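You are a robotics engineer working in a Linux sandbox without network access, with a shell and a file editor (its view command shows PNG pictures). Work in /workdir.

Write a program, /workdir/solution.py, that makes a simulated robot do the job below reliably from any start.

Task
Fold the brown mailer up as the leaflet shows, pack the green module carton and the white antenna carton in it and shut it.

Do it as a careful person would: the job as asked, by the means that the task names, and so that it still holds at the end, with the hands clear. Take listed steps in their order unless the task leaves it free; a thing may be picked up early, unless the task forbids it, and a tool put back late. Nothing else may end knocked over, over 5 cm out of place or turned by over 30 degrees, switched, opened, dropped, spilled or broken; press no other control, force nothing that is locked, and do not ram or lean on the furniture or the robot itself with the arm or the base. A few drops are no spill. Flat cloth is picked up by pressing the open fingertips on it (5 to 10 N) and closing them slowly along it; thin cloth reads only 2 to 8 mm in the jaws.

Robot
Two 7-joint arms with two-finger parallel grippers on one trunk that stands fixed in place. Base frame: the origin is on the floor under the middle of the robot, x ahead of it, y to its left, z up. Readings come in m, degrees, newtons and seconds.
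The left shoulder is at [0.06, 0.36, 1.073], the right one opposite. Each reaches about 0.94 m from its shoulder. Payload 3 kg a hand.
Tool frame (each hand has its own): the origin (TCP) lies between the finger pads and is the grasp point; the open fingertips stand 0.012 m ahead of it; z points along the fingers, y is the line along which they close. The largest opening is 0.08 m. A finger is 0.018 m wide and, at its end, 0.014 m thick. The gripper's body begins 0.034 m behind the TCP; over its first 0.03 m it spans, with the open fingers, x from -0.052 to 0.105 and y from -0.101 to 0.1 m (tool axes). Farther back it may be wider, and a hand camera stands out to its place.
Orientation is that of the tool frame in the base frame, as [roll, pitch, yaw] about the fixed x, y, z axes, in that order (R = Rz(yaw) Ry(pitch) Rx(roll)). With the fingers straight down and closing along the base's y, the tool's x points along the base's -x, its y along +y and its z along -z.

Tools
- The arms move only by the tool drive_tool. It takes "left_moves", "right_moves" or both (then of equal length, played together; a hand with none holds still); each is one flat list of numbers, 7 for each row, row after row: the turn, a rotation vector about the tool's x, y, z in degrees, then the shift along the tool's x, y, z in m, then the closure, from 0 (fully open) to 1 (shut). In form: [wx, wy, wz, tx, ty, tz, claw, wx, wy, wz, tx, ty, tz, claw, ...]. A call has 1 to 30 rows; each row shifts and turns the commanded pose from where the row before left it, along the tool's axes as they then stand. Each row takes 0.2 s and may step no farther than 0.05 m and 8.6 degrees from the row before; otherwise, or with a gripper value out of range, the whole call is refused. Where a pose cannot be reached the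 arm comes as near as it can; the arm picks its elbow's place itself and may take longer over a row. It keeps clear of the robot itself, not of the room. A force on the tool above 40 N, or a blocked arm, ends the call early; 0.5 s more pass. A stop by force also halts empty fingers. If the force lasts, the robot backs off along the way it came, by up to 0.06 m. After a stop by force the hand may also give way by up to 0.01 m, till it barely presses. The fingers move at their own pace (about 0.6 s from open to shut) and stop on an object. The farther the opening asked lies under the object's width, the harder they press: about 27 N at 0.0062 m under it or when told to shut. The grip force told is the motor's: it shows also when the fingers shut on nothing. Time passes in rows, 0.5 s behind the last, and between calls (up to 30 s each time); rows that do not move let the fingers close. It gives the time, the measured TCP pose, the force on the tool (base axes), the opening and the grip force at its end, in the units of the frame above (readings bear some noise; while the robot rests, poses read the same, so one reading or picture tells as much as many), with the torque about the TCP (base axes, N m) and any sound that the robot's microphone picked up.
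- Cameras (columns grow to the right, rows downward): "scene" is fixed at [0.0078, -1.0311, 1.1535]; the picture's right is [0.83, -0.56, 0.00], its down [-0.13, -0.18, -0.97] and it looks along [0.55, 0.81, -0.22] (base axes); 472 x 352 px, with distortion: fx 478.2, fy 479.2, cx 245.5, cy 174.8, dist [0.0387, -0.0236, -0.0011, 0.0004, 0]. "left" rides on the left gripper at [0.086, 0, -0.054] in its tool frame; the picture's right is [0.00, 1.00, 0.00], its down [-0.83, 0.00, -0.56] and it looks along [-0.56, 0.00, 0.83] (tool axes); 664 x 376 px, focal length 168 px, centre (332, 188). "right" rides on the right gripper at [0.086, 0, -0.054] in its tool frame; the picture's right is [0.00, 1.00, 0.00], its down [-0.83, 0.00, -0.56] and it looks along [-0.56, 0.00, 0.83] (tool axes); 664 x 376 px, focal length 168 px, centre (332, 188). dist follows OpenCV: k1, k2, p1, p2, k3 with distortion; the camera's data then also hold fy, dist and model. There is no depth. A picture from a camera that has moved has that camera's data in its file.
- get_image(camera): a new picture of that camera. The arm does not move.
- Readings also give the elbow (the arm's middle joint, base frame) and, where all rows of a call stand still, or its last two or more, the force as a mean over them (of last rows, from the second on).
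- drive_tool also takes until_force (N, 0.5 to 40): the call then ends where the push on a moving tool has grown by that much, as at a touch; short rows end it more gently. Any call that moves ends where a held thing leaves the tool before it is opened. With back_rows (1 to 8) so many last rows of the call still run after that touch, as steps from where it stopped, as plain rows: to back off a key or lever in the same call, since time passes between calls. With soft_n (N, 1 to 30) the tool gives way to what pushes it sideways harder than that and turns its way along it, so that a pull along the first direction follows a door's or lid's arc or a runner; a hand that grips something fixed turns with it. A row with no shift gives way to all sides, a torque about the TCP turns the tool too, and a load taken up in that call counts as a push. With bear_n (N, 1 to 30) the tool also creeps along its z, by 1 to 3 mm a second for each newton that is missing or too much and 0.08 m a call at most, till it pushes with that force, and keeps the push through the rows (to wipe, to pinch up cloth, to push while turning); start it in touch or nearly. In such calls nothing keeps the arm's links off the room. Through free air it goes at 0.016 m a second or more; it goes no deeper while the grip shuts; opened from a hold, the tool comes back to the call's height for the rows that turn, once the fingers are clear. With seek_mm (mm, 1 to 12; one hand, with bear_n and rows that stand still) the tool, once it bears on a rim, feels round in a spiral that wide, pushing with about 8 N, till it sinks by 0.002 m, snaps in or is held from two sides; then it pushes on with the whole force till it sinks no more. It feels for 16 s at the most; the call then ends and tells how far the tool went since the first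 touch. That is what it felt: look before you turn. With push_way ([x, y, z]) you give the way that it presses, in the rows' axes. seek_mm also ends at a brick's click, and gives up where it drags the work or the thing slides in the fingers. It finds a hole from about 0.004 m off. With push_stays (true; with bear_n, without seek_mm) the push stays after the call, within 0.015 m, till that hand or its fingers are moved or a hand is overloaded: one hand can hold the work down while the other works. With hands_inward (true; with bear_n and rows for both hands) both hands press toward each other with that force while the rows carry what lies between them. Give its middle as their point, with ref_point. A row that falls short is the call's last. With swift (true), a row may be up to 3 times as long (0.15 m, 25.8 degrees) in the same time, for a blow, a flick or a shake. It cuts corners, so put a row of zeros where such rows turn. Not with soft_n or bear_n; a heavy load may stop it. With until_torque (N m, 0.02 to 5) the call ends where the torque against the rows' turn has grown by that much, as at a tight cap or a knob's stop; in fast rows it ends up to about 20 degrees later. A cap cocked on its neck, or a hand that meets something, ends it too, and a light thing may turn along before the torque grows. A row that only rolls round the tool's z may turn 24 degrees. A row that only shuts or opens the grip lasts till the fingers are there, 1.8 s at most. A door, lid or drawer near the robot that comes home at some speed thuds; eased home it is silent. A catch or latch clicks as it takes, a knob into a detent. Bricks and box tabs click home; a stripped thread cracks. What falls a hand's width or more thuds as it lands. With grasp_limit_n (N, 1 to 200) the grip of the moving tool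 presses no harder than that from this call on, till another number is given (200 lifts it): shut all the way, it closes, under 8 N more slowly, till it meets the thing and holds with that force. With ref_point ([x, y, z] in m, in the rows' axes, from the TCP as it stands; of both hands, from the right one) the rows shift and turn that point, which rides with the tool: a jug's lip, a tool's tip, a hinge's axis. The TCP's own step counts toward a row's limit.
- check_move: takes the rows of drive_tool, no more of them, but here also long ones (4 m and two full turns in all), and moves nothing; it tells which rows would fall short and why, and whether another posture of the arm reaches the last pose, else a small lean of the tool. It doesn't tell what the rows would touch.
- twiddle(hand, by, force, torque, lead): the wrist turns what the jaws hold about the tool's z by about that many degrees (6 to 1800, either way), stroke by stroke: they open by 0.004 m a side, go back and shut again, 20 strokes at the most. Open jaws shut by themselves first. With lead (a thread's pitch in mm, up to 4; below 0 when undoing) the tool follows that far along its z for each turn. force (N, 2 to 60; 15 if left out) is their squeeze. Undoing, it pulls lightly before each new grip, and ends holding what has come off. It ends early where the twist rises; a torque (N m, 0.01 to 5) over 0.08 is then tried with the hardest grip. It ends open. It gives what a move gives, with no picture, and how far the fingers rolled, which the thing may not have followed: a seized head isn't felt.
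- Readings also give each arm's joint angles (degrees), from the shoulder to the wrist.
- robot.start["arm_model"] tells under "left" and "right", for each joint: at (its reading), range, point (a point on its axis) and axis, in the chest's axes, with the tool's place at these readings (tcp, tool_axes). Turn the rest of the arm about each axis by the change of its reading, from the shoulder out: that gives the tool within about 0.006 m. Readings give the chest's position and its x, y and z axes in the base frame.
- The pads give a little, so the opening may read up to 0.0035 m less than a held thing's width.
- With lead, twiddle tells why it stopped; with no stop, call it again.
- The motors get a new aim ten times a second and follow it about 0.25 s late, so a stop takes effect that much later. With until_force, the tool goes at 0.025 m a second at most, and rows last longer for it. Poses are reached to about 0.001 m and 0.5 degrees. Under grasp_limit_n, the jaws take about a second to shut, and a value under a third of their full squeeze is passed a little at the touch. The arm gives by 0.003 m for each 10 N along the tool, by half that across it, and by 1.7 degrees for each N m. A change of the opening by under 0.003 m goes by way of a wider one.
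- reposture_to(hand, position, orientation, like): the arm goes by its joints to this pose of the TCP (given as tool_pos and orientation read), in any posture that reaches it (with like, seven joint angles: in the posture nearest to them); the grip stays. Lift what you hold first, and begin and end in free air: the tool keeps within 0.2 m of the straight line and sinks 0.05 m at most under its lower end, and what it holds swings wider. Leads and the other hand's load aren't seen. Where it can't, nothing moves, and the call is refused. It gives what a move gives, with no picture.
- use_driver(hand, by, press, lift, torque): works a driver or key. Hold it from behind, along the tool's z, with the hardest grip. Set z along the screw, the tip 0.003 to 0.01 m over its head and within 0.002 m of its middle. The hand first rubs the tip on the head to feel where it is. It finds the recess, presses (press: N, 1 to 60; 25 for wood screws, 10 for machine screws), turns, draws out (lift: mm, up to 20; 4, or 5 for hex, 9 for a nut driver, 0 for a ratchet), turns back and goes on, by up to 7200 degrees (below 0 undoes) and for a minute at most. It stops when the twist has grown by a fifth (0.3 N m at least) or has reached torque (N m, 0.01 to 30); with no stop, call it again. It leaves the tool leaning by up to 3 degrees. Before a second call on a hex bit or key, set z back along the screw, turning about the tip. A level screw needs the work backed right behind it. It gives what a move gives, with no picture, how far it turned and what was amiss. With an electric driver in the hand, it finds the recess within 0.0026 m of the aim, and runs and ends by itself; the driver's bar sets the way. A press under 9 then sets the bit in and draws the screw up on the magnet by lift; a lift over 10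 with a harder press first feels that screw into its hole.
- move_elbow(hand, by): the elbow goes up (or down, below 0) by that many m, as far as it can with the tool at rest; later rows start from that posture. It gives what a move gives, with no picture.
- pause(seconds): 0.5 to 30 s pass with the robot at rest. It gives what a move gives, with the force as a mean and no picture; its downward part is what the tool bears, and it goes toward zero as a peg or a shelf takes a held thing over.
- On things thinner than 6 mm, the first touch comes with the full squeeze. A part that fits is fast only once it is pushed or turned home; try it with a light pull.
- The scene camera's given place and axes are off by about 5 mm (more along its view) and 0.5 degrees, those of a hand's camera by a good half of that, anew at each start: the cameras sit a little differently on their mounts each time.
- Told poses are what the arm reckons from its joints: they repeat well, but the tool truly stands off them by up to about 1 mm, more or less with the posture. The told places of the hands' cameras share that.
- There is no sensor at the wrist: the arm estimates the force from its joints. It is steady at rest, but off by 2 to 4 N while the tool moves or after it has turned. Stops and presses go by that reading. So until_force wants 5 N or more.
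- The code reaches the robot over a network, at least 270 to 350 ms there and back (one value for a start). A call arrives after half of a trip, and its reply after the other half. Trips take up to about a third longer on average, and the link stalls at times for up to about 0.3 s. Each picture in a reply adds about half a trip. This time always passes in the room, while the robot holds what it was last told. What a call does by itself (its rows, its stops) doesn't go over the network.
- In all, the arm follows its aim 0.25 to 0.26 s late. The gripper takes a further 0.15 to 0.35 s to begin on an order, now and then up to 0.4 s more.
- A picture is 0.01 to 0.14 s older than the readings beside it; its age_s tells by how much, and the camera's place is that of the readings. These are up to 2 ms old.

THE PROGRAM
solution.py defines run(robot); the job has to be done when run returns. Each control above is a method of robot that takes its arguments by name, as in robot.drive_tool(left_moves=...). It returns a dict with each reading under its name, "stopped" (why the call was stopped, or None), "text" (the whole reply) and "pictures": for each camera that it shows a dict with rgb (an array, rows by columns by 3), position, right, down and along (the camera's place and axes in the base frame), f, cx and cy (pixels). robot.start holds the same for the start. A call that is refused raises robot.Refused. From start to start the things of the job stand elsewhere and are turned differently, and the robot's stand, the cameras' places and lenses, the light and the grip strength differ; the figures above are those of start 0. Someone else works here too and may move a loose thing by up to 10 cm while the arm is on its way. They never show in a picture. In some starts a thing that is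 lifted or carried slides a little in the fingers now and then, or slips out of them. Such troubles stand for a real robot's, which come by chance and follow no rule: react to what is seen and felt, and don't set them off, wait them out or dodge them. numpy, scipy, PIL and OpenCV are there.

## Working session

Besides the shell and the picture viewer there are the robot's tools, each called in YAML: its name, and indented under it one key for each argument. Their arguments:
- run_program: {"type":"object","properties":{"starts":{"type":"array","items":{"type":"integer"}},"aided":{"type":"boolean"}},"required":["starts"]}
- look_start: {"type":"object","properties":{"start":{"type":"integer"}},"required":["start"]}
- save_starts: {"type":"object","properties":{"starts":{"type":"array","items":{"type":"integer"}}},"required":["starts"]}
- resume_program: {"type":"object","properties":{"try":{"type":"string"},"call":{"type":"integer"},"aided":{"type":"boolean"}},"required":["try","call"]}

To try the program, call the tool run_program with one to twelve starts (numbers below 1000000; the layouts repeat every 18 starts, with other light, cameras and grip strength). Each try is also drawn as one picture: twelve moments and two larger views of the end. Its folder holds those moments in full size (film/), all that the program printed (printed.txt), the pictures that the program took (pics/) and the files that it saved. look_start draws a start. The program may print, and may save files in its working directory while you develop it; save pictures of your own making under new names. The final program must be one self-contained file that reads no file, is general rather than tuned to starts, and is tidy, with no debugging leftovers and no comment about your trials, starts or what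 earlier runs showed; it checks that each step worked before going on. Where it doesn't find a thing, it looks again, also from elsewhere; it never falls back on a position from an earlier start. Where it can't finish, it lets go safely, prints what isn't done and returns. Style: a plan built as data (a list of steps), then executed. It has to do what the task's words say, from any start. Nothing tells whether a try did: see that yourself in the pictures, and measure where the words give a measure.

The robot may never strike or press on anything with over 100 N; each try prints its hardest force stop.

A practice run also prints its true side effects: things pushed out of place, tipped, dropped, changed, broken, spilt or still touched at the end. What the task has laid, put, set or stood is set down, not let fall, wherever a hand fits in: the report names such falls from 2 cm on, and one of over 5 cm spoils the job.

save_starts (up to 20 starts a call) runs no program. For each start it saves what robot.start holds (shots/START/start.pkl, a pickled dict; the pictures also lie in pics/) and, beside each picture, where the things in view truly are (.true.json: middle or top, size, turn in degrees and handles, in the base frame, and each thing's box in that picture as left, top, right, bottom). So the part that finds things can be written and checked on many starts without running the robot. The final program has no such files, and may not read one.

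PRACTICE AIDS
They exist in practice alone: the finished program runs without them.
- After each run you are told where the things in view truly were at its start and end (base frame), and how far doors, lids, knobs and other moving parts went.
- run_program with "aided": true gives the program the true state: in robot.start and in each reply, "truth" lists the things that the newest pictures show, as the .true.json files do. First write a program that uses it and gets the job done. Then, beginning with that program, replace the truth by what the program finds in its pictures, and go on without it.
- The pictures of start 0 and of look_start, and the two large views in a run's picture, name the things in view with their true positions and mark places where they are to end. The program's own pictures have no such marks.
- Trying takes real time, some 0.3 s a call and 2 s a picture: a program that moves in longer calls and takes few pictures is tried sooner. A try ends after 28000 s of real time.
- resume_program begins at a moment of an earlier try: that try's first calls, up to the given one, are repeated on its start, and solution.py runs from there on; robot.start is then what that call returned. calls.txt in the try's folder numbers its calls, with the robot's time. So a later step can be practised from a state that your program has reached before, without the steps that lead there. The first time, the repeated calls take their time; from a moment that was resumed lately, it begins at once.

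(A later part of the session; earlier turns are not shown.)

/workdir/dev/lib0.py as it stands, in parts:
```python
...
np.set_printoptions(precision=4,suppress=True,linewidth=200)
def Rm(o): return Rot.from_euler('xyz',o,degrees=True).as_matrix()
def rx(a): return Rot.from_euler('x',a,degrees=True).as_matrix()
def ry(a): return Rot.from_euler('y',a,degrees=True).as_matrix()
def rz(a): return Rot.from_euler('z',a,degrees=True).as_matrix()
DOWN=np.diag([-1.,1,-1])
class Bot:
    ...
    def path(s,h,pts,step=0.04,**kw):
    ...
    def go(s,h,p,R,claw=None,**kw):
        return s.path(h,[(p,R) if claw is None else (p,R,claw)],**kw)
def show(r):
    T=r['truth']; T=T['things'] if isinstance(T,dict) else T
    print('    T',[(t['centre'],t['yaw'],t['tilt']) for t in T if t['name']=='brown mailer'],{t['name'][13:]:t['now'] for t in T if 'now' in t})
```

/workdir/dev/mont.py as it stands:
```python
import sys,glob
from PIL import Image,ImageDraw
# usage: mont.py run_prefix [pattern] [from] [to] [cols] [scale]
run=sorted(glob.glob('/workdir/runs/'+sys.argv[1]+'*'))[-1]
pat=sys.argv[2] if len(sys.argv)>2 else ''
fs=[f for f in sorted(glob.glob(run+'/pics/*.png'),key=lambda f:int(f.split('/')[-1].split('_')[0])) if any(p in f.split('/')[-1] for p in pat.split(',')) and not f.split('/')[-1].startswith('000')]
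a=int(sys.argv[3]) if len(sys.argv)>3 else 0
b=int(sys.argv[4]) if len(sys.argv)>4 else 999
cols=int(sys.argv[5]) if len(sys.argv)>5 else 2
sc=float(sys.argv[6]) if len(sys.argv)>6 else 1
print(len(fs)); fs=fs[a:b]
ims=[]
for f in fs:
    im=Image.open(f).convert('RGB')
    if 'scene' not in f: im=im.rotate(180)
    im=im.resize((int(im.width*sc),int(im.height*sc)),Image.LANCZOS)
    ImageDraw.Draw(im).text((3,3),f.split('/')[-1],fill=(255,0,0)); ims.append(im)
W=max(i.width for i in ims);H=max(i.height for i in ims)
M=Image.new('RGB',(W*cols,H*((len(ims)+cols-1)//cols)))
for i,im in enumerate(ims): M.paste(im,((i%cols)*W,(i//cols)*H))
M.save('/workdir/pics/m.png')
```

View /workdir/pics/m.png

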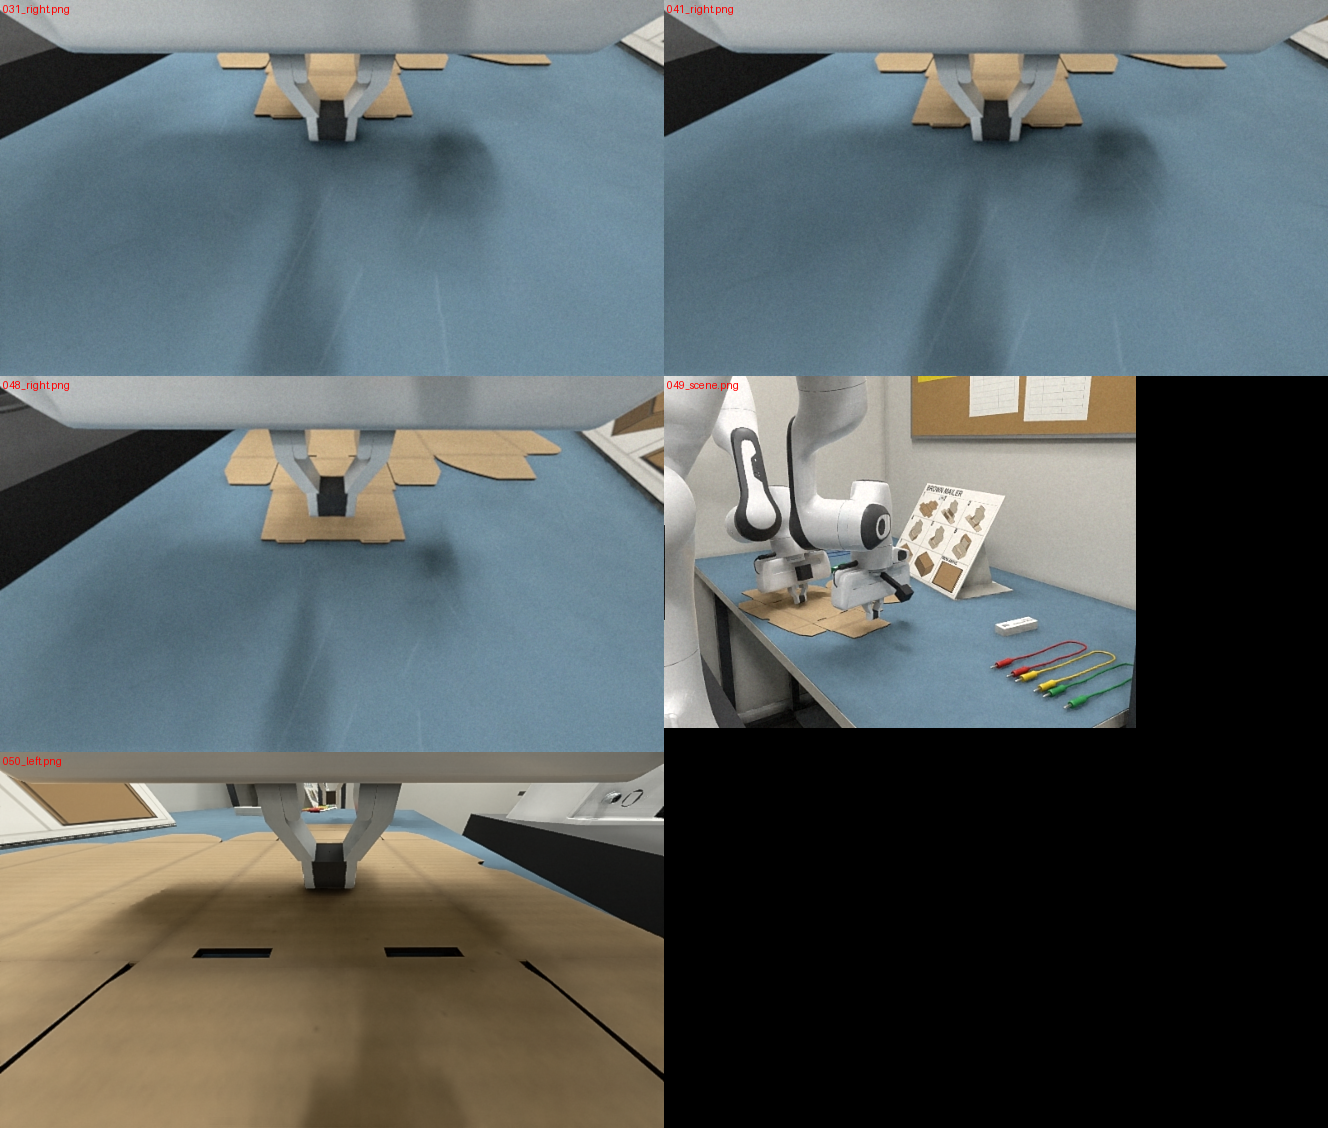

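```bash
cd /workdir; python3 - <<'E'
s=open('dev/lib0.py').read()
s=s.replace("def Rm(o)","_LOG=[]\ndef print(*a):\n    open('log.txt','a').write(' '.join(str(x) for x in a)+'\\n')\ndef Rm(o)",1)
s=s.replace("{t['name'][13:]:t['now'] for t in T if 'now' in t})","{t['name'][13:]:t['now'] for t in T if abs(t.get('now',0))>.5})")
open('dev/lib0.py','w').write(s)
E
cat dev/lib0.py > solution.py; cat >> solution.py <<'E'
def run(robot):
    b=Bot(robot)
    B=rz(-77+.3);O=np.array([.4433,.05,.74])
    W=lambda u,v,z:O+B@np.array([u,v,z])/1000
    RL=B@rz(0)@ry(-15)@DOWN  # tool x toward -u
    RR=B@rz(180)@DOWN
    b.go('left',W(-40,0,100),RL,1.)
    b.go('right',W(250,0,100),RR,1.)
    b.go('right',W(250,0,25),RR)
    b.go('left',W(-40,0,25),RL)
    b.go('left',W(-40,0,11),RL,step=.004)
    show(robot.get_image(camera='right'))
    b.go('right',W(245,0,12),RR,step=.004)
    for u in (238,237,236,235,234):
        show(b.go('right',W(u,0,12),RR))
    for a in (2,4,6,10,20,30):
        show(b.go('right',W(234-59+59*np.cos(np.radians(a)),0,12+59*np.sin(np.radians(a))),RR,step=.003))
    show(robot.get_image(camera='right'))
    show(robot.get_image(camera='scene'))
    show(b.go('right',W(260,0,60),RR))
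    b.go('right',W(170,92,60),RR)
    show(robot.get_image(camera='right'))
    b.go('right',W(170,92,12),RR,step=.008)
    for u in (163,162,161,160,159,158,157):
        show(b.go('right',W(u,92,12),RR))
    for a in (2,4,6,10,20,30):
        show(b.go('right',W(157-56+56*np.cos(np.radians(a)),92,12+56*np.sin(np.radians(a))),RR,step=.003))
    show(robot.get_image(camera='right'))
    show(robot.get_image(camera='scene'))
E
```

```text
(no output)
```

run_program:
  starts: [0]
  aided: true

```text
start 0: the program ran to its end; ended at 47 s after 39 calls; force stops 0; side effects: trial box is still touched; trial box right back ear is still touched; picture: runs/004_start0/film.png
truly, at the start (base frame, m): brown mailer middle [0.443, 0.05, 0.741], turned -77.0 degrees; green module carton middle [0.665, 0.307, 0.749], turned -151.0 degrees; brown mailer inside top [0.447, 0.051, 0.743], turned -77.0 degrees; white antenna carton middle [0.76, -0.343, 0.749], turned 175.0 degrees; brown mailer left lid wing middle [0.597, 0.201, 0.741], turned to 0.0 degrees (shut 90.0, open 0.0); brown mailer left back ear middle [0.503, 0.19, 0.741], turned to 0.0 degrees (shut 90.0, open 0.0); green test plug middle [0.609, -0.61, 0.746], turned 90.0 degrees; green test plug middle [0.609, -0.57, 0.746], turned 90.0 degrees; brown mailer lid middle [0.622, 0.093, 0.741], turned to -0.0 degrees (shut 90.0, open 0.0); brown mailer back wall middle [0.533, 0.072, 0.741], turned to -0.0 degrees (shut 90.0, open 0.0); brown mailer left outer wall middle [0.413, 0.176, 0.741], turned to 0.0 degrees (shut 90.0, open 0.0); yellow test plug middle [0.609, -0.55, 0.746], turned 90.0 degrees; brown mailer left wall top middle [0.404, 0.21, 0.741], turned to 0.0 degrees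 (shut 90.0, open 0.0); brown mailer left inner wall middle [0.396, 0.244, 0.741], turned to 0.0 degrees (shut 90.0, open 0.0); brown mailer tuck flap middle [0.708, 0.113, 0.741], turned to -0.0 degrees (shut 90.0, open 0.0); yellow test plug middle [0.609, -0.51, 0.746], turned 90.0 degrees
truly, at the end (base frame, m): brown mailer middle [0.443, 0.05, 0.741], turned -76.0 degrees; green module carton middle [0.665, 0.307, 0.749], turned -151.0 degrees; brown mailer inside top [0.447, 0.051, 0.743], turned -76.0 degrees; white antenna carton middle [0.76, -0.343, 0.749], turned 175.0 degrees; brown mailer right back ear middle [0.56, -0.044, 0.755], turned to 29.3 degrees (shut 90.0, open 0.0); brown mailer left outer wall middle [0.413, 0.177, 0.742], turned to 0.0 degrees (shut 90.0, open 0.0); brown mailer right wall top middle [0.482, -0.11, 0.742], turned to -0.5 degrees (shut 90.0, open 0.0); brown mailer front wall middle [0.353, 0.029, 0.742], turned to 0.0 degrees (shut 90.0, open 0.0); brown mailer right outer wall middle [0.474, -0.076, 0.742], turned to 0.5 degrees (shut 90.0, open 0.0); brown mailer back wall middle [0.534, 0.072, 0.741], turned to 0.0 degrees (shut 90.0, open 0.0); brown mailer right inner wall middle [0.49, -0.143, 0.742], turned to -0.5 degrees (shut 90.0, open 0.0); brown mailer right lid wing middle [0.649, -0.013, 0.741], turned to -0.0 degrees (shut 90.0, open 0.0); brown mailer left back ear middle [0.504, 0.191, 0.742], turned to 0.0 degrees (shut 90.0, open 0.0); brown mailer left front ear middle [0.325, 0.148, 0.742], turned to 0.0 degrees (shut 90.0, open 0.0); brown mailer left wall top middle [0.405, 0.211, 0.742], turned to -0.0 degrees (shut 90.0, open 0.0); brown mailer left inner wall middle [0.396, 0.244, 0.742],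 turned to -0.0 degrees (shut 90.0, open 0.0)
truly, parts that move: brown mailer left lid wing turns from 90 (shut) to 0 (open) degrees: 0 at the start, 0 to 0 on the way, 0 at the end; brown mailer left back ear turns from 90 (shut) to 0 (open) degrees: 0 at the start, 0 to 0 on the way, 0 at the end; brown mailer lid turns from 90 (shut) to 0 (open) degrees: -0 at the start, -0 to -0 on the way, -0 at the end; brown mailer back wall turns from 90 (shut) to 0 (open) degrees: -0 at the start, -0 to -0 on the way, 0 at the end; brown mailer left outer wall turns from 90 (shut) to 0 (open) degrees: 0 at the start, 0 to 0 on the way, 0 at the end; brown mailer left wall top turns from 90 (shut) to 0 (open) degrees: 0 at the start, 0 to 0 on the way, -0 at the end; brown mailer left inner wall turns from 90 (shut) to 0 (open) degrees: 0 at the start, 0 to 0 on the way, -0 at the end; brown mailer tuck flap turns from 90 (shut) to 0 (open) degrees: -0 at the start, -0 to -0 on the way, -0 at the end
```

```bash
cd /workdir; cat runs/004*/log.txt | cut -c1-200; python3 dev/mont.py 004
```

```text
2.7 left go [0.4341 0.0889 0.84  ] err mm [-0.2 -0.4  0.1] [ 0.1   0.02 -0.  ] None [2.2, 1.8, -0.7] [0.0, -0.7, -0.4] 0.0 
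6.3 right go [ 0.5008 -0.1933  0.84  ] err mm [-0.2  0.7 -0.6] [-0.31  0.03 -0.  ] None [2.4, 1.1, -1.5] [4.7, -5.5, 0.8] 0.0 
7.7 right go [ 0.5008 -0.1933  0.765 ] err mm [-0.5 -0.2 -0.7] [-0.19 -0.05 -0.2 ] None [0.1, 1.5, -1.9] [2.5, -5.3, 2.2] 0.0 
8.9 left go [0.4341 0.0889 0.765 ] err mm [-0.7 -0.8  0.6] [-0.1  -0.02 -0.  ] None [2.8, 1.7, -0.4] [2.8, -4.2, 1.0] 0.0 
10.5 left go [0.4341 0.0889 0.751 ] err mm [-0.1 -0.   5.8] [ 0.02 -0.09  0.03] None [-4.1, 3.9, 15.6] [3.2, -3.6, -1.0] 0.0 
    T [([0.443, 0.05, 0.741], -77.0, 0)] {}
12.5 right go [ 0.4997 -0.1884  0.752 ] err mm [-0.6 -0.4  0.3] [-0.17 -0.14 -0.2 ] None [-4.0, 3.7, 15.4] [3.1, -5.3, 1.3] 0.0 
13.5 right go [ 0.4981 -0.1816  0.752 ] err mm [-0.8 -0.5  0.2] [-0.19 -0.05 -0.1 ] None [-3.2, 3.8, 14.8] [-0.1, -6.1, 2.7] 0.0 
    T [([0.443, 0.05, 0.741], -77.0, 0)] {}
14.5 right go [ 0.4978 -0.1806  0.752 ] err mm [-0.1 -0.9  0.5] [-0.17 -0.14 -0.2 ] None [-3.7, 4.2, 15.1] [2.2, -7.6, 3.1] 0.0 
    T [([0.443, 0.05, 0.741], -77.0, 0)] {}
15.6 right go [ 0.4976 -0.1797  0.752 ] err mm [ 0.1 -1.8  0.3] [-0.27 -0.17 -0.2 ] None [-3.6, 4.4, 15.0] [2.5, -11.0, 4.0] 0.0 
    T [([0.443, 0.05, 0.741], -77.0, 0)] {}
16.6 right go [ 0.4974 -0.1787  0.752 ] err mm [ 0.3 -2.7  0.3] [-0.37 -0.19 -0.3 ] None [-3.6, 5.0, 15.3] [3.6, -12.3, 2.8] 0.0 
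    T [([0.443, 0.05, 0.741], -77.0, 0)] {}
17.6 right go [ 0.4971 -0.1777  0.752 ] err mm [ 0.5 -3.7  0.6] [-0.37 -0.19 -0.4 ] None [-3.3, 4.7, 14.9] [4.7, -14.6, 2.2] 0.0 
    T [([0.443, 0.05, 0.741], -77.0, 0)] {}
18.6 right go [ 0.4971 -0.1777  0.7541] err mm [ 0.7 -3.6 -0.4] [-0.37 -0.19 -0.4 ] None [-3.3, 4.8, 14.0] [7.5, -14.3, 0.0] 0.0 
    T [([0.443, 0.05, 0.741], -77.0, 0)] {'right outer wall': 0.7}
19.6 right go [ 0.4971 -0.1776  0.7561] err mm [ 0.6 -3.4  0.1] [-0.37 -0.19 -0.4 ] None [-3.5, 5.2, 14.4] [5.3, -12.5, -1.1] 0.0 
    T [([0.443, 0.05, 0.741], -77.0, 0)] {'right outer wall': 1.7}
20.6 right go [ 0.4971 -0.1774  0.7582] err mm [ 0.4 -3.7  0.2] [-0.37 -0.19 -0.4 ] None [-3.7, 5.2, 14.8] [6.0, -12.0, 0.9] 0.0 
    T [([0.443, 0.05, 0.741], -77.0, 0)] {'right wall top': 0.6, 'right outer wall': 2.2}
21.8 right go [ 0.4969 -0.1769  0.7622] err mm [ 0.8 -3.8 -0.2] [-0.49 -0.11 -0.4 ] None [-3.4, 5.4, 14.4] [4.3, -15.6, 0.3] 0.0 
    T [([0.443, 0.05, 0.741], -77.0, 0)] {'right inner wall': 1.7, 'right wall top': 2.0, 'right outer wall': 2.5}
23.4 right go [ 0.4963 -0.1743  0.7722] err mm [ 0.5 -4.1  0.3] [-0.49 -0.11 -0.4 ] None [-3.5, 5.5, 13.9] [6.0, -14.3, 1.9] 0.0 
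    T [([0.443, 0.05, 0.741], -77.0, 0)] {'right inner wall': 9.3, 'right wall top': 9.1}
25.0 right go [ 0.4953 -0.17    0.7815] err mm [ 0.8 -4.7  0.8] [-0.49 -0.11 -0.5 ] None [-3.5, 5.8, 14.3] [4.0, -18.3, 3.7] 0.0 
    T [([0.443, 0.05, 0.741], -77.0, 0)] {'right inner wall': 14.4, 'right wall top': 13.3}
    T [([0.443, 0.05, 0.741], -77.0, 0)] {'right inner wall': 14.4, 'right wall top': 13.4}
    T [([0.443, 0.05, 0.741], -77.0, 0)] {'right inner wall': 14.4, 'right wall top': 13.4}
26.9 right go [ 0.5031 -0.203   0.8   ] err mm [-0.6  0.7  0.3] [-0.07 -0.12 -0.1 ] None [-4.1, 6.2, 14.2] [3.1, -3.7, 0.0] 0.0 
    T [([0.443, 0.05, 0.741], -77.0, 0)] {'right inner wall': -0.6, 'right outer wall': 0.6}
28.5 right go [ 0.5719 -0.0943  0.8   ] err mm [-0.8  0.6 -0.2] [-0.31  0.03 -0.2 ] None [-3.6, 2.5, 15.3] [3.8, -5.9, 1.2] 0.0 
    T [([0.443, 0.05, 0.741], -77.0, 0)] {'right inner wall': -0.6, 'right outer wall': 0.6}
31.1 right go [ 0.5719 -0.0943  0.752 ] err mm [-0.7 -0.4  0.2] [-0.17 -0.14 -0.2 ] None [-4.1, 3.2, 15.7] [3.2, -5.7, 4.9] 0.0 
32.1 right go [ 0.5703 -0.0875  0.752 ] err mm [-0.2 -0.7  0.2] [-0.17 -0.14 -0.2 ] None [-3.1, 2.5, 14.3] [3.5, -7.6, 3.8] 0.0 
    T [([0.443, 0.05, 0.741], -77.0, 0)] {'right inner wall': -0.6}
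33.1 right go [ 0.5701 -0.0865  0.752 ] err mm [-0.3 -0.8  0.2] [-0.19 -0.05 -0.1 ] None [-3.2, 2.9, 14.5] [4.5, -7.5, 1.9] 0.0 
    T [([0.443, 0.05, 0.741], -77.0, 0)] {'right inner wall': -0.6}
34.2 right go [ 0.5699 -0.0855  0.752 ] err mm [-0.5 -0.7  0. ] [-0.19 -0.05 -0.1 ] None [-3.2, 3.0, 14.2] [3.5, -7.8, 3.2] 0.0 
    T [([0.443, 0.05, 0.741], -77.0, 0)] {'right inner wall': -0.6}
35.2 right go [ 0.5696 -0.0845  0.752 ] err mm [-0.6 -0.9  0.4] [-0.19 -0.05 -0.1 ] None [-3.1, 2.9, 14.1] [3.2, -9.6, 4.1] 0.0 
    T [([0.443, 0.05, 0.741], -77.0, 0)] {'right inner wall': -0.6}
36.2 right go [ 0.5694 -0.0836  0.752 ] err mm [-0.4 -1.7  0.4] [-0.19 -0.05 -0.2 ] None [-3.1, 3.1, 14.5] [4.5, -9.9, 3.8] 0.0 
    T [([0.443, 0.05, 0.741], -77.0, 0)] {'right inner wall': -0.6}
37.2 right go [ 0.5692 -0.0826  0.752 ] err mm [-0.2 -2.7  0.4] [-0.29 -0.07 -0.2 ] None [-2.9, 3.3, 14.4] [4.4, -12.3, 4.9] 0.0 
    T [([0.443, 0.05, 0.741], -77.0, 0)] {'right inner wall': -0.6}
38.2 right go [ 0.569  -0.0816  0.752 ] err mm [ 0.3 -3.3  0.4] [-0.39 -0.09 -0.2 ] None [-2.7, 2.9, 13.6] [3.1, -14.5, 7.1] 0.0 
    T [([0.443, 0.05, 0.741], -77.0, 0)] {}
39.2 right go [ 0.5689 -0.0816  0.754 ] err mm [ 0.7 -3.2 -1.2] [-0.37 -0.19 -0.3 ] None [-3.0, 3.8, 14.6] [7.4, -12.9, 0.5] 0.0 
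    T [([0.443, 0.05, 0.741], -76.0, 0)] {'right back ear': 0.7}
40.2 right go [ 0.5689 -0.0815  0.7559] err mm [ 0.6 -3.2 -1.1] [-0.37 -0.19 -0.3 ] None [-2.8, 3.7, 14.4] [7.2, -12.6, -0.9] 0.0 
    T [([0.443, 0.05, 0.741], -76.0, 0)] {'right back ear': 2.5}
41.2 right go [ 0.5689 -0.0813  0.7579] err mm [ 0.3 -3.2 -1.1] [-0.37 -0.19 -0.3 ] None [-2.5, 3.8, 14.3] [7.8, -11.4, 0.9] 0.0 
    T [([0.443, 0.05, 0.741], -76.0, 0)] {'right back ear': 4.6}
42.4 right go [ 0.5688 -0.0808  0.7617] err mm [ 0.4 -3.7 -1.6] [-0.49 -0.11 -0.3 ] None [-2.3, 3.6, 14.4] [4.6, -12.7, -1.0] 0.0 
    T [([0.443, 0.05, 0.741], -76.0, 0)] {'right back ear': 8.1}
44.0 right go [ 0.5682 -0.0783  0.7712] err mm [ 0.5 -3.9 -0.3] [-0.39 -0.09 -0.4 ] None [-2.2, 3.6, 14.5] [5.8, -13.9, 1.7] 0.0 
    T [([0.443, 0.05, 0.741], -76.0, 0)] {'right back ear': 18.8}
45.6 right go [ 0.5672 -0.0743  0.78  ] err mm [ 0.6 -3.9  0.6] [-0.39 -0.09 -0.3 ] None [-1.8, 2.5, 13.5] [6.3, -12.7, 2.8] 0.0 
    T [([0.443, 0.05, 0.741], -76.0, 0)] {'right back ear': 29.3}
    T [([0.443, 0.05, 0.741], -76.0, 0)] {'right back ear': 29.3}
    T [([0.443, 0.05, 0.741], -76.0, 0)] {'right back ear': 29.3}
6
```

```bash
cd /workdir; cat dev/lib0.py > solution.py; cat >> solution.py <<'E'
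def run(robot):
    b=Bot(robot)
    B=rz(-77+.3);O=np.array([.4433,.05,.74])
    W=lambda u,v,z:O+B@np.array([u,v,z])/1000
    cs=lambda a:np.cos(np.radians(a)); sn=lambda a:np.sin(np.radians(a))
    RL=B@rz(0)@ry(-25)@DOWN  # tool x toward -u
    RR=B@rz(180)@DOWN
    b.go('left',W(-80,20,100),RL,1.)
    b.go('right',W(170,92,100),RR,1.)
    b.go('left',W(-80,20,25),RL)
    b.go('left',W(-80,20,11),RL,step=.004)
    show(robot.get_image(camera='right'))
    b.go('right',W(170,92,12),RR,step=.01)
    b.go('right',W(158,92,12),RR,step=.004)
    show(b.path('right',[(W(158-56+56*cs(a),92,12+56*sn(a)),RR) for a in range(3,55,4)]))
    def at(a):
        h=35
        if a<=90: return W(94.5+56*cs(a)+1.5+9,92,12+h)
        r=36
        return W(94.5+r*cs(a)+1.5*sn(a)+9,92,12+1.5+r*sn(a)-1.5*cs(a))
    show(b.go('right',at(50),RR,step=.004))
    lo=50
    for top in (70,90,105,120,135,150,165,175):
        show(b.path('right',[(at(a),RR) for a in range(lo,top+1,5)]))
        lo=max(40,top-70)
        show(b.path('right',[(at(a),RR) for a in range(top,lo-1,-5)]))
        show(robot.pause(seconds=3))
    show(robot.pause(seconds=20))
    show(robot.get_image(camera='right'))
    show(robot.get_image(camera='scene'))
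E
```

```text
(no output)
```

run_program:
  starts: [0]
  aided: true

```text
start 0: the program ran to its end; ended at 130 s after 36 calls; force stops 1, the hardest at 40 N; side effects: trial box is still touched; picture: runs/005_start0/film.png
truly, at the start (base frame, m): brown mailer middle [0.443, 0.05, 0.741], turned -77.0 degrees; green module carton middle [0.665, 0.307, 0.749], turned -151.0 degrees; brown mailer inside top [0.447, 0.051, 0.743], turned -77.0 degrees; white antenna carton middle [0.76, -0.343, 0.749], turned 175.0 degrees; brown mailer left lid wing middle [0.597, 0.201, 0.741], turned to 0.0 degrees (shut 90.0, open 0.0); brown mailer left back ear middle [0.503, 0.19, 0.741], turned to 0.0 degrees (shut 90.0, open 0.0); green test plug middle [0.609, -0.61, 0.746], turned 90.0 degrees; green test plug middle [0.609, -0.57, 0.746], turned 90.0 degrees; brown mailer lid middle [0.622, 0.093, 0.741], turned to -0.0 degrees (shut 90.0, open 0.0); brown mailer back wall middle [0.533, 0.072, 0.741], turned to -0.0 degrees (shut 90.0, open 0.0); brown mailer left outer wall middle [0.413, 0.176, 0.741], turned to 0.0 degrees (shut 90.0, open 0.0); yellow test plug middle [0.609, -0.55, 0.746], turned 90.0 degrees; brown mailer left wall top middle [0.404, 0.21, 0.741], turned to 0.0 degrees (shut 90.0, open 0.0); brown mailer left inner wall middle [0.396, 0.244, 0.741], turned to 0.0 degrees (shut 90.0, open 0.0); brown mailer tuck flap middle [0.708, 0.113, 0.741], turned to -0.0 degrees (shut 90.0, open 0.0); yellow test plug middle [0.609, -0.51, 0.746], turned 90.0 degrees
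truly, at the end (base frame, m): brown mailer middle [0.443, 0.055, 0.741], turned -76.0 degrees; green module carton middle [0.665, 0.307, 0.749], turned -151.0 degrees; brown mailer inside top [0.447, 0.056, 0.743], turned -76.0 degrees; white antenna carton middle [0.76, -0.343, 0.749], turned 175.0 degrees; brown mailer right back ear middle [0.562, -0.039, 0.753], turned to 25.0 degrees (shut 90.0, open 0.0); brown mailer left outer wall middle [0.411, 0.18, 0.742], turned to 0.2 degrees (shut 90.0, open 0.0); brown mailer left back ear middle [0.502, 0.196, 0.742], turned to 0.3 degrees (shut 90.0, open 0.0); brown mailer left wall top middle [0.402, 0.214, 0.742], turned to 0.0 degrees (shut 90.0, open 0.0); brown mailer right outer wall middle [0.476, -0.071, 0.741], turned to -0.0 degrees (shut 90.0, open 0.0); brown mailer back wall middle [0.534, 0.078, 0.741], turned to 0.0 degrees (shut 90.0, open 0.0); brown mailer right lid wing middle [0.651, -0.006, 0.742], turned to 0.3 degrees (shut 90.0, open 0.0); brown mailer right wall top middle [0.485, -0.105, 0.741], turned to 0.0 degrees (shut 90.0, open 0.0); brown mailer left front ear middle [0.324, 0.15, 0.742], turned to 0.2 degrees (shut 90.0, open 0.0); brown mailer left inner wall middle [0.394, 0.247, 0.742], turned to 0.0 degrees (shut 90.0, open 0.0); brown mailer front wall middle [0.354, 0.031, 0.742], turned to 0.0 degrees (shut 90.0, open 0.0); brown mailer right inner wall middle [0.493, -0.138, 0.742], turned to 0.0 degrees (shut 90.0, open 0.0)
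truly, parts that move: brown mailer left lid wing turns from 90 (shut) to 0 (open) degrees: 0 at the start, 0 to 0 on the way, 0 at the end; brown mailer left back ear turns from 90 (shut) to 0 (open) degrees: 0 at the start, 0 to 0.3 on the way, 0.3 at the end; brown mailer lid turns from 90 (shut) to 0 (open) degrees: -0 at the start, -0 to -0 on the way, -0 at the end; brown mailer back wall turns from 90 (shut) to 0 (open) degrees: -0 at the start, -0 to -0 on the way, 0 at the end; brown mailer left outer wall turns from 90 (shut) to 0 (open) degrees: 0 at the start, 0 to 0.2 on the way, 0.2 at the end; brown mailer left wall top turns from 90 (shut) to 0 (open) degrees: 0 at the start, 0 to 0 on the way, 0 at the end; brown mailer left inner wall turns from 90 (shut) to 0 (open) degrees: 0 at the start, 0 to 0 on the way, 0 at the end; brown mailer tuck flap turns from 90 (shut) to 0 (open) degrees: -0 at the start, -0 to -0 on the way, -0 at the end
```

```bash
cd /workdir; cat runs/005*/log.txt | cut -c1-200; python3 dev/mont.py 005
```

```text
2.9 left go [0.4444 0.1325 0.84  ] err mm [ 0.4 -0.2 -0.2] [-0.06 -0.2  -0.22] None [2.5, 2.3, -2.1] [0.3, -0.1, -1.7] 0.0 
7.2 right go [ 0.5719 -0.0943  0.84  ] err mm [-0.3  0.6 -0.5] [-0.02  0.1   0.1 ] None [1.3, 0.0, -1.9] [1.9, -4.5, 0.5] 0.0 
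8.5 left go [0.4444 0.1325 0.765 ] err mm [ 0.1 -0.5 -0.4] [-0.08 -0.11 -0.16] None [1.9, 2.8, -2.0] [4.9, -5.1, 0.5] 0.0 
10.2 left go [0.4444 0.1325 0.751 ] err mm [-0.3 -0.2  6.4] [-0.04 -0.29 -0.17] None [-1.2, 1.9, 20.1] [4.3, -1.8, 0.1] 0.0 
    T [([0.443, 0.05, 0.741], -77.0, 0)] {}
13.4 right go [ 0.5719 -0.0943  0.752 ] err mm [-0.6 -0.4  0.1] [-0.  0.  0.] None [-0.6, 1.7, 19.7] [2.3, -5.5, 4.1] 0.0 
14.8 right go [ 0.5692 -0.0826  0.752 ] err mm [-0.3 -2.7  0.2] [-0.22  0.05 -0.1 ] None [-0.1, 1.5, 18.4] [1.9, -13.7, 6.0] 0.0 
18.2 right go [ 0.5644 -0.0624  0.7955] err mm [ 0.2 -2.9  1.8] [-0.22  0.05 -0.  ] None [0.6, 2.6, 18.0] [1.1, -14.5, 7.7] 0.0 
    T [([0.443, 0.05, 0.741], -76.0, 0)] {'right back ear': 51.0}
19.6 right go [ 0.5653 -0.066   0.787 ] err mm [ 1.1 -5.6  3.1] [-0.31  0.03 -0.1 ] None [0.4, 2.8, 18.0] [0.6, -17.6, 12.4] 0.0 
    T [([0.443, 0.05, 0.741], -76.0, 0)] {'right back ear': 41.5}
21.3 right go [ 0.5614 -0.0497  0.787 ] err mm [  4.8 -13.5   5.7] [-0.34 -0.29  0.1 ] stopped in row 5 (right hand): the force on the tool passed its limit at 40 N (the readings are from after the st
t: 21.3
left_tool_pos: [0.4443, 0.1339, 0.7579]
left_orientation: [-179.9, 25.0, 103.2]
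left_force: [3.1, 2.0, -2.5]
left_torque: [-0.39, 0.55, -0.4]
left_grip_width: 0.0
left_gripper_force: 21.3
left_joint angles: [13.8, 26.9, 19.2, 138.6, 99.5, 9.6, -145.2]
left_elbow: [0.26, 0.283, 1.32]
right_to
    T [([0.443, 0.055, 0.741], -76.0, 0)] {'right back ear': 25.1}
23.6 right go [ 0.5669 -0.0728  0.787 ] err mm [ 0.2 -0.4  0.9] [-0.05  0.19 -0.3 ] None [1.0, 2.8, -0.5] [2.8, -3.3, 0.3] 0.0 
    T [([0.443, 0.055, 0.741], -76.0, 0)] {'right back ear': 25.1}
    T [([0.443, 0.055, 0.741], -76.0, 0)] {'right back ear': 25.1}
30.3 right go [ 0.557 -0.031  0.787] err mm [0.3 0.3 1.3] [-0.17  0.27 -0.3 ] None [0.6, 2.2, -0.1] [2.1, -4.2, 2.7] 0.0 
    T [([0.443, 0.055, 0.741], -76.0, 0)] {'right back ear': 25.1}
33.4 right go [ 0.5669 -0.0728  0.787 ] err mm [-0.3  0.4  0.9] [-0.05  0.19 -0.3 ] None [1.4, 2.5, -0.2] [2.3, -2.9, 1.2] 0.0 
    T [([0.443, 0.055, 0.741], -76.0, 0)] {'right back ear': 25.1}
    T [([0.443, 0.055, 0.741], -76.0, 0)] {'right back ear': 25.1}
40.8 right go [ 0.5548 -0.0219  0.7887] err mm [0.6 0.5 1.1] [-0.05  0.19 -0.4 ] None [2.0, 2.5, 0.2] [2.6, -5.7, 0.7] 0.0 
    T [([0.443, 0.055, 0.741], -76.0, 0)] {'right back ear': 25.1}
44.4 right go [ 0.5669 -0.0728  0.787 ] err mm [0.8 0.2 1.2] [-0.05  0.19 -0.3 ] None [1.9, 2.6, 0.1] [2.4, -2.5, -0.2] 0.0 
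    T [([0.443, 0.055, 0.741], -76.0, 0)] {'right back ear': 25.1}
    T [([0.443, 0.055, 0.741], -76.0, 0)] {'right back ear': 25.1}
52.4 right go [ 0.5528 -0.0133  0.7854] err mm [ 0.6 -0.4  1. ] [-0.14  0.17 -0.3 ] None [0.5, 2.3, 0.2] [4.0, -6.9, 3.1] 0.0 
    T [([0.443, 0.055, 0.741], -76.0, 0)] {'right back ear': 25.1}
56.2 right go [ 0.5653 -0.066   0.787 ] err mm [ 0.2 -0.2  0.8] [-0.05  0.19 -0.4 ] None [1.2, 2.4, 0.2] [3.5, -0.9, 0.7] 0.0 
    T [([0.443, 0.055, 0.741], -76.0, 0)] {'right back ear': 25.1}
    T [([0.443, 0.055, 0.741], -76.0, 0)] {'right back ear': 25.1}
64.4 right go [ 0.551  -0.0058  0.78  ] err mm [ 0.4 -0.2  1. ] [-0.17  0.27 -0.4 ] None [1.0, 1.5, 0.5] [1.5, -5.0, 2.8] 0.0 
    T [([0.443, 0.055, 0.741], -76.0, 0)] {'right back ear': 25.1}
68.2 right go [ 0.5624 -0.0541  0.787 ] err mm [ 0.2 -0.   1.2] [-0.05  0.19 -0.3 ] None [1.5, 1.7, 0.2] [1.7, -3.5, 0.8] 0.0 
    T [([0.443, 0.055, 0.741], -76.0, 0)] {'right back ear': 25.1}
    T [([0.443, 0.055, 0.741], -76.0, 0)] {'right back ear': 25.0}
76.4 right go [0.5496 0.0001 0.7728] err mm [ 0.9 -0.4  0.8] [-0.14  0.17 -0.3 ] None [1.5, 0.8, 1.7] [3.1, -5.5, 2.3] 0.0 
    T [([0.443, 0.055, 0.741], -76.0, 0)] {'right back ear': 25.0}
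80.2 right go [ 0.5592 -0.0405  0.787 ] err mm [0.1 0.4 1.4] [-0.05  0.19 -0.3 ] None [1.7, 0.8, -0.2] [2.9, -5.2, 0.7] 0.0 
    T [([0.443, 0.055, 0.741], -76.0, 0)] {'right back ear': 25.0}
    T [([0.443, 0.055, 0.741], -76.0, 0)] {'right back ear': 25.0}
88.4 right go [0.5487 0.0039 0.7643] err mm [-0.1  0.5  1.1] [-0.14  0.17 -0.3 ] None [2.0, 1.1, -0.4] [5.5, -5.4, 0.7] 0.0 
    T [([0.443, 0.055, 0.741], -76.0, 0)] {'right back ear': 25.0}
92.2 right go [ 0.5563 -0.028   0.7895] err mm [ 0.  -0.   1.1] [-0.05  0.19 -0.3 ] None [0.9, 2.1, -0.9] [0.1, -3.0, -0.5] 0.0 
    T [([0.443, 0.055, 0.741], -76.0, 0)] {'right back ear': 25.0}
    T [([0.443, 0.055, 0.741], -76.0, 0)] {'right back ear': 25.0}
100.2 right go [0.5484 0.0052 0.7581] err mm [0.7 0.1 0.9] [-0.05  0.19 -0.4 ] None [2.1, 1.8, 0.0] [3.2, -6.5, 1.3] 0.0 
    T [([0.443, 0.055, 0.741], -76.0, 0)] {'right back ear': 25.0}
104.0 right go [ 0.5548 -0.0219  0.7887] err mm [0.2 0.  1.2] [-0.05  0.19 -0.3 ] None [2.6, 2.5, -0.7] [2.0, -3.6, 0.9] 0.0 
    T [([0.443, 0.055, 0.741], -76.0, 0)] {'right back ear': 25.0}
    T [([0.443, 0.055, 0.741], -76.0, 0)] {'right back ear': 25.0}
    T [([0.443, 0.055, 0.741], -76.0, 0)] {'right back ear': 25.0}
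    T [([0.443, 0.055, 0.741], -76.0, 0)] {'right back ear': 25.0}
    T [([0.443, 0.055, 0.741], -76.0, 0)] {'right back ear': 25.0}
3
```

```bash
cd /workdir; python3 - <<'E'
s=open('solution.py').read()
s=s.replace("for a in range(3,55,4)]))","for a in range(3,84,4)]))")
s=s.replace("show(b.go('right',at(50),RR,step=.004))\n    lo=50","show(b.go('right',W(115,92,66),RR,step=.004))\n    show(b.go('right',at(80),RR,step=.004))\n    lo=80")
s=s.replace("(70,90,105,120,135,150,165,175)","(90,105,120,135,150,165,175)").replace("max(40,top-70)","max(50,top-55)")
s=s.replace("W(158-56+56*cs(a),92,12+56*sn(a))","W(103.5+54*cs(a),92,12+54*sn(a))")
s=s.replace("        show(robot.pause(seconds=3))\n","")
open('solution.py','w').write(s)
E
```

```text
(no output)
```

run_program:
  starts: [0]
  aided: true

```text
start 0: the program ran to its end; ended at 90 s after 27 calls; force stops 0; side effects: trial box is still touched; trial box right back ear is still touched; picture: runs/006_start0/film.png
truly, at the start (base frame, m): brown mailer middle [0.443, 0.05, 0.741], turned -77.0 degrees; green module carton middle [0.665, 0.307, 0.749], turned -151.0 degrees; brown mailer inside top [0.447, 0.051, 0.743], turned -77.0 degrees; white antenna carton middle [0.76, -0.343, 0.749], turned 175.0 degrees; brown mailer left lid wing middle [0.597, 0.201, 0.741], turned to 0.0 degrees (shut 90.0, open 0.0); brown mailer left back ear middle [0.503, 0.19, 0.741], turned to 0.0 degrees (shut 90.0, open 0.0); green test plug middle [0.609, -0.61, 0.746], turned 90.0 degrees; green test plug middle [0.609, -0.57, 0.746], turned 90.0 degrees; brown mailer lid middle [0.622, 0.093, 0.741], turned to -0.0 degrees (shut 90.0, open 0.0); brown mailer back wall middle [0.533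, 0.072, 0.741], turned to -0.0 degrees (shut 90.0, open 0.0); brown mailer left outer wall middle [0.413, 0.176, 0.741], turned to 0.0 degrees (shut 90.0, open 0.0); yellow test plug middle [0.609, -0.55, 0.746], turned 90.0 degrees; brown mailer left wall top middle [0.404, 0.21, 0.741], turned to 0.0 degrees (shut 90.0, open 0.0); brown mailer left inner wall middle [0.396, 0.244, 0.741], turned to 0.0 degrees (shut 90.0, open 0.0); brown mailer tuck flap middle [0.708, 0.113, 0.741], turned to -0.0 degrees (shut 90.0, open 0.0); yellow test plug middle [0.609, -0.51, 0.746], turned 90.0 degrees
truly, at the end (base frame, m): brown mailer middle [0.443, 0.05, 0.741], turned -76.0 degrees; green module carton middle [0.665, 0.307, 0.749], turned -151.0 degrees; brown mailer inside top [0.447, 0.051, 0.743], turned -76.0 degrees; white antenna carton middle [0.76, -0.343, 0.749], turned 175.0 degrees; brown mailer right back ear middle [0.551, -0.007, 0.765], turned to 120.2 degrees (shut 90.0, open 0.0); brown mailer left outer wall middle [0.413, 0.177, 0.742], turned to 0.0 degrees (shut 90.0, open 0.0); brown mailer left back ear middle [0.504, 0.191, 0.742], turned to 0.1 degrees (shut 90.0, open 0.0); brown mailer left wall top middle [0.404, 0.211, 0.742], turned to -0.0 degrees (shut 90.0, open 0.0); brown mailer back wall middle [0.534, 0.072, 0.741], turned to 0.0 degrees (shut 90.0, open 0.0); brown mailer right lid wing middle [0.649, -0.013, 0.742], turned to 0.1 degrees (shut 90.0, open 0.0); brown mailer right outer wall middle [0.474, -0.076, 0.742], turned to 0.0 degrees (shut 90.0, open 0.0); brown mailer left front ear middle [0.325, 0.148, 0.742], turned to 0.0 degrees (shut 90.0, open 0.0); brown mailer left inner wall middle [0.396, 0.244, 0.742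], turned to -0.0 degrees (shut 90.0, open 0.0); brown mailer right wall top middle [0.482, -0.11, 0.742], turned to -0.0 degrees (shut 90.0, open 0.0); brown mailer lid middle [0.623, 0.094, 0.742], turned to -0.0 degrees (shut 90.0, open 0.0); brown mailer front wall middle [0.353, 0.028, 0.742], turned to 0.0 degrees (shut 90.0, open 0.0)
truly, parts that move: brown mailer left lid wing turns from 90 (shut) to 0 (open) degrees: 0 at the start, 0 to 0 on the way, 0 at the end; brown mailer left back ear turns from 90 (shut) to 0 (open) degrees: 0 at the start, 0 to 0.1 on the way, 0.1 at the end; brown mailer lid turns from 90 (shut) to 0 (open) degrees: -0 at the start, -0 to -0 on the way, -0 at the end; brown mailer back wall turns from 90 (shut) to 0 (open) degrees: -0 at the start, -0 to -0 on the way, 0 at the end; brown mailer left outer wall turns from 90 (shut) to 0 (open) degrees: 0 at the start, 0 to 0 on the way, 0 at the end; brown mailer left wall top turns from 90 (shut) to 0 (open) degrees: 0 at the start, 0 to 0 on the way, -0 at the end; brown mailer left inner wall turns from 90 (shut) to 0 (open) degrees: 0 at the start, 0 to 0 on the way, -0 at the end; brown mailer tuck flap turns from 90 (shut) to 0 (open) degrees: -0 at the start, -0 to -0 on the way, -0 at the end
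```

```bash
cd /workdir; cat runs/006*/log.txt | cut -c1-130 | tail -n +7
```

```text
14.8 right go [ 0.5692 -0.0826  0.752 ] err mm [-0.3 -2.7  0.2] [-0.22  0.05 -0.1 ] None [-0.1, 1.5, 18.4] [1.9, -13.7, 6.0] 0.0 
19.8 right go [ 0.5582 -0.036   0.8056] err mm [-0.4 -0.   4.7] [0.1  0.02 0.1 ] None [0.5, 2.6, 17.7] [0.5, -9.9, 11.0] 0.0 
    T [([0.443, 0.05, 0.741], -76.0, 0)] {'right back ear': 84.3}
21.0 right go [ 0.5593 -0.0408  0.806 ] err mm [-0.5 -0.1  3.4] [0.1  0.02 0.1 ] None [0.1, 2.9, 17.9] [0.3, -5.6, 9.0] 0.0 
    T [([0.443, 0.05, 0.741], -76.0, 0)] {'right back ear': 79.1}
22.8 right go [ 0.5592 -0.0405  0.787 ] err mm [-1.  -0.3  5. ] [ 0.22 -0.05  0.2 ] None [0.2, 2.7, 17.9] [-4.0, -11.3, 16.3] 0.0 
    T [([0.443, 0.05, 0.741], -76.0, 0)] {'right back ear': 79.5}
24.2 right go [ 0.557 -0.031  0.787] err mm [-1.1  0.4  6.3] [0.1  0.02 0.2 ] None [0.3, 3.0, 18.2] [-5.2, -12.6, 17.1] 0.0 
    T [([0.443, 0.05, 0.741], -76.0, 0)] {'right back ear': 90.1}
26.8 right go [ 0.5653 -0.066   0.787 ] err mm [-0.8 -0.3  0.3] [-0.02  0.1   0.  ] None [-1.7, 3.6, 19.2] [3.9, -2.9, 1.3] 0.0 
    T [([0.443, 0.05, 0.741], -76.0, 0)] {'right back ear': 49.8}
30.0 right go [ 0.5548 -0.0219  0.7887] err mm [-0.3 -0.1 -0.4] [-0.12  0.07 -0.  ] None [-1.8, 1.7, 19.3] [3.0, -7.1, 2.7] 0.0 
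    T [([0.443, 0.05, 0.741], -76.0, 0)] {'right back ear': 104.6}
33.2 right go [ 0.5653 -0.066   0.787 ] err mm [-0.7  0.1 -0.1] [-0.02  0.1   0.1 ] None [-1.0, 1.7, 18.5] [1.6, -3.6, 0.7] 0.0 
    T [([0.443, 0.05, 0.741], -76.0, 0)] {'right back ear': 52.9}
37.0 right go [ 0.5528 -0.0133  0.7854] err mm [-1.  -0.8 -0. ] [-0.12  0.07  0.1 ] None [-1.0, 1.7, 19.1] [2.7, -5.8, 2.3] 0.0 
    T [([0.443, 0.05, 0.741], -76.0, 0)] {'right back ear': 118.8}
40.2 right go [ 0.5624 -0.0541  0.787 ] err mm [-0.3 -0.  -0.7] [-0.02  0.1   0.1 ] None [-0.7, 1.6, 20.0] [1.6, -2.9, 0.1] 0.0 
    T [([0.443, 0.05, 0.741], -76.0, 0)] {'right back ear': 65.2}
44.0 right go [ 0.551  -0.0058  0.78  ] err mm [-0.5 -0.6 -0.2] [-0.12  0.07  0.1 ] None [-0.1, 1.3, 19.9] [3.1, -7.1, 2.8] 0.0 
    T [([0.443, 0.05, 0.741], -76.0, 0)] {'right back ear': 134.4}
47.2 right go [ 0.5592 -0.0405  0.787 ] err mm [-0.6  0.5 -0.3] [-0.02  0.1   0.1 ] None [-0.1, 1.2, 19.6] [2.9, -3.7, 1.1] 0.0 
    T [([0.443, 0.05, 0.741], -76.0, 0)] {'right back ear': 80.9}
51.0 right go [0.5496 0.0001 0.7728] err mm [-1.   0.2 -0.2] [-0.12  0.07  0.1 ] None [-1.1, 1.3, 19.0] [3.4, -6.1, 4.1] 0.0 
    T [([0.443, 0.05, 0.741], -76.0, 0)] {'right back ear': 150.4}
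54.2 right go [ 0.5563 -0.028   0.7895] err mm [-0.6 -0.   0.2] [-0.02  0.1   0.1 ] None [-0.8, 1.2, 19.4] [-0.4, -2.8, 1.6] 0.0 
    T [([0.443, 0.05, 0.741], -76.0, 0)] {'right back ear': 93.9}
58.0 right go [0.5487 0.0039 0.7643] err mm [-0.6  0.3  0.2] [-0.02  0.1   0.1 ] None [-0.4, 1.0, 19.9] [2.3, -4.9, 2.3] 0.0 
    T [([0.443, 0.05, 0.741], -76.0, 0)] {'right back ear': 165.0}
61.2 right go [ 0.5541 -0.0189  0.7878] err mm [-0.6  0.  -0.4] [-0.02  0.1   0.1 ] None [0.0, 0.9, 19.1] [1.9, -3.9, 0.8] 0.0 
    T [([0.443, 0.05, 0.741], -76.0, 0)] {'right back ear': 109.6}
64.8 right go [0.5484 0.0052 0.7581] err mm [-0.1 -0.5  1.8] [-0.02  0.1   0.1 ] None [0.3, 0.8, 19.2] [-1.4, -6.5, 7.9] 0.0 
    T [([0.443, 0.05, 0.741], -76.0, 0)] {'right back ear': 172.0}
68.1 right go [ 0.5528 -0.0133  0.7854] err mm [-0.9 -0.1 -0.5] [-0.02  0.1   0.  ] None [0.0, 1.0, 19.4] [1.8, -4.0, 0.8] 0.0 
    T [([0.443, 0.05, 0.741], -76.0, 0)] {'right back ear': 119.8}
    T [([0.443, 0.05, 0.741], -76.0, 0)] {'right back ear': 120.2}
    T [([0.443, 0.05, 0.741], -76.0, 0)] {'right back ear': 120.2}
    T [([0.443, 0.05, 0.741], -76.0, 0)] {'right back ear': 120.2}
```

```bash
cd /workdir; cat dev/lib0.py > solution.py; cat >> solution.py <<'E'
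def run(robot):
    b=Bot(robot)
    B=rz(-77+.3);O=np.array([.4433,.05,.74])
    W=lambda u,v,z:O+B@np.array([u,v,z])/1000
    cs=lambda a:np.cos(np.radians(a)); sn=lambda a:np.sin(np.radians(a))
    RL=B@rz(0)@ry(-25)@DOWN  # tool x toward -u
    RR=B@rz(180)@DOWN
    b.go('left',W(-80,20,100),RL,1.)
    b.go('right',W(170,92,100),RR,1.)
    b.go('left',W(-80,20,25),RL)
    b.go('left',W(-80,20,11),RL,step=.004)
    show(robot.get_image(camera='right'))
    b.go('right',W(170,92,12),RR,step=.01)
    b.go('right',W(158,92,12),RR,step=.004)
    show(b.path('right',[(W(103.5+55*cs(a),92,12+55*sn(a)),RR) for a in range(3,64,4)]))
    def at(a):
        h=25
        if a<=90: return W(94.5+57*cs(a)+1.5+9,92,12+h)
        r=25+min(a-90,30)*.4
        return W(94.5+r*cs(a)+1.5*sn(a)+9,92,12+1.5+r*sn(a)-1.5*cs(a))
    show(b.go('right',W(165,92,60),RR))
    show(b.go('right',W(165,92,30),RR))
    RT=B@ry(30)@rz(180)@DOWN
    b.go('right',W(160,92,25),RT)
    b.go('right',W(130,92,25),RT,step=.005)
    show(b.go('right',W(117,92,37),RR,step=.005))
    def back():
        show(b.path('right',[(at(a),RR) for a in range(top,89,-10)]+[(at(80),RR),(W(135,92,25),RT)],step=.008))
        show(robot.pause(seconds=5))
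    for top,hold in ((90,0),(90,20),(120,0),(150,0),(150,0),(150,0),(172,0),(172,0),(172,25)):
        b.go('right',at(80),RR,step=.005)
        show(b.path('right',[(at(a),RR) for a in np.linspace(80,top,12)]))
        if hold: robot.pause(seconds=hold)
        back()
    show(robot.pause(seconds=30))
    show(robot.pause(seconds=30))
    show(robot.get_image(camera='right'))
    show(robot.get_image(camera='scene'))
E
```

```text
(no output)
```

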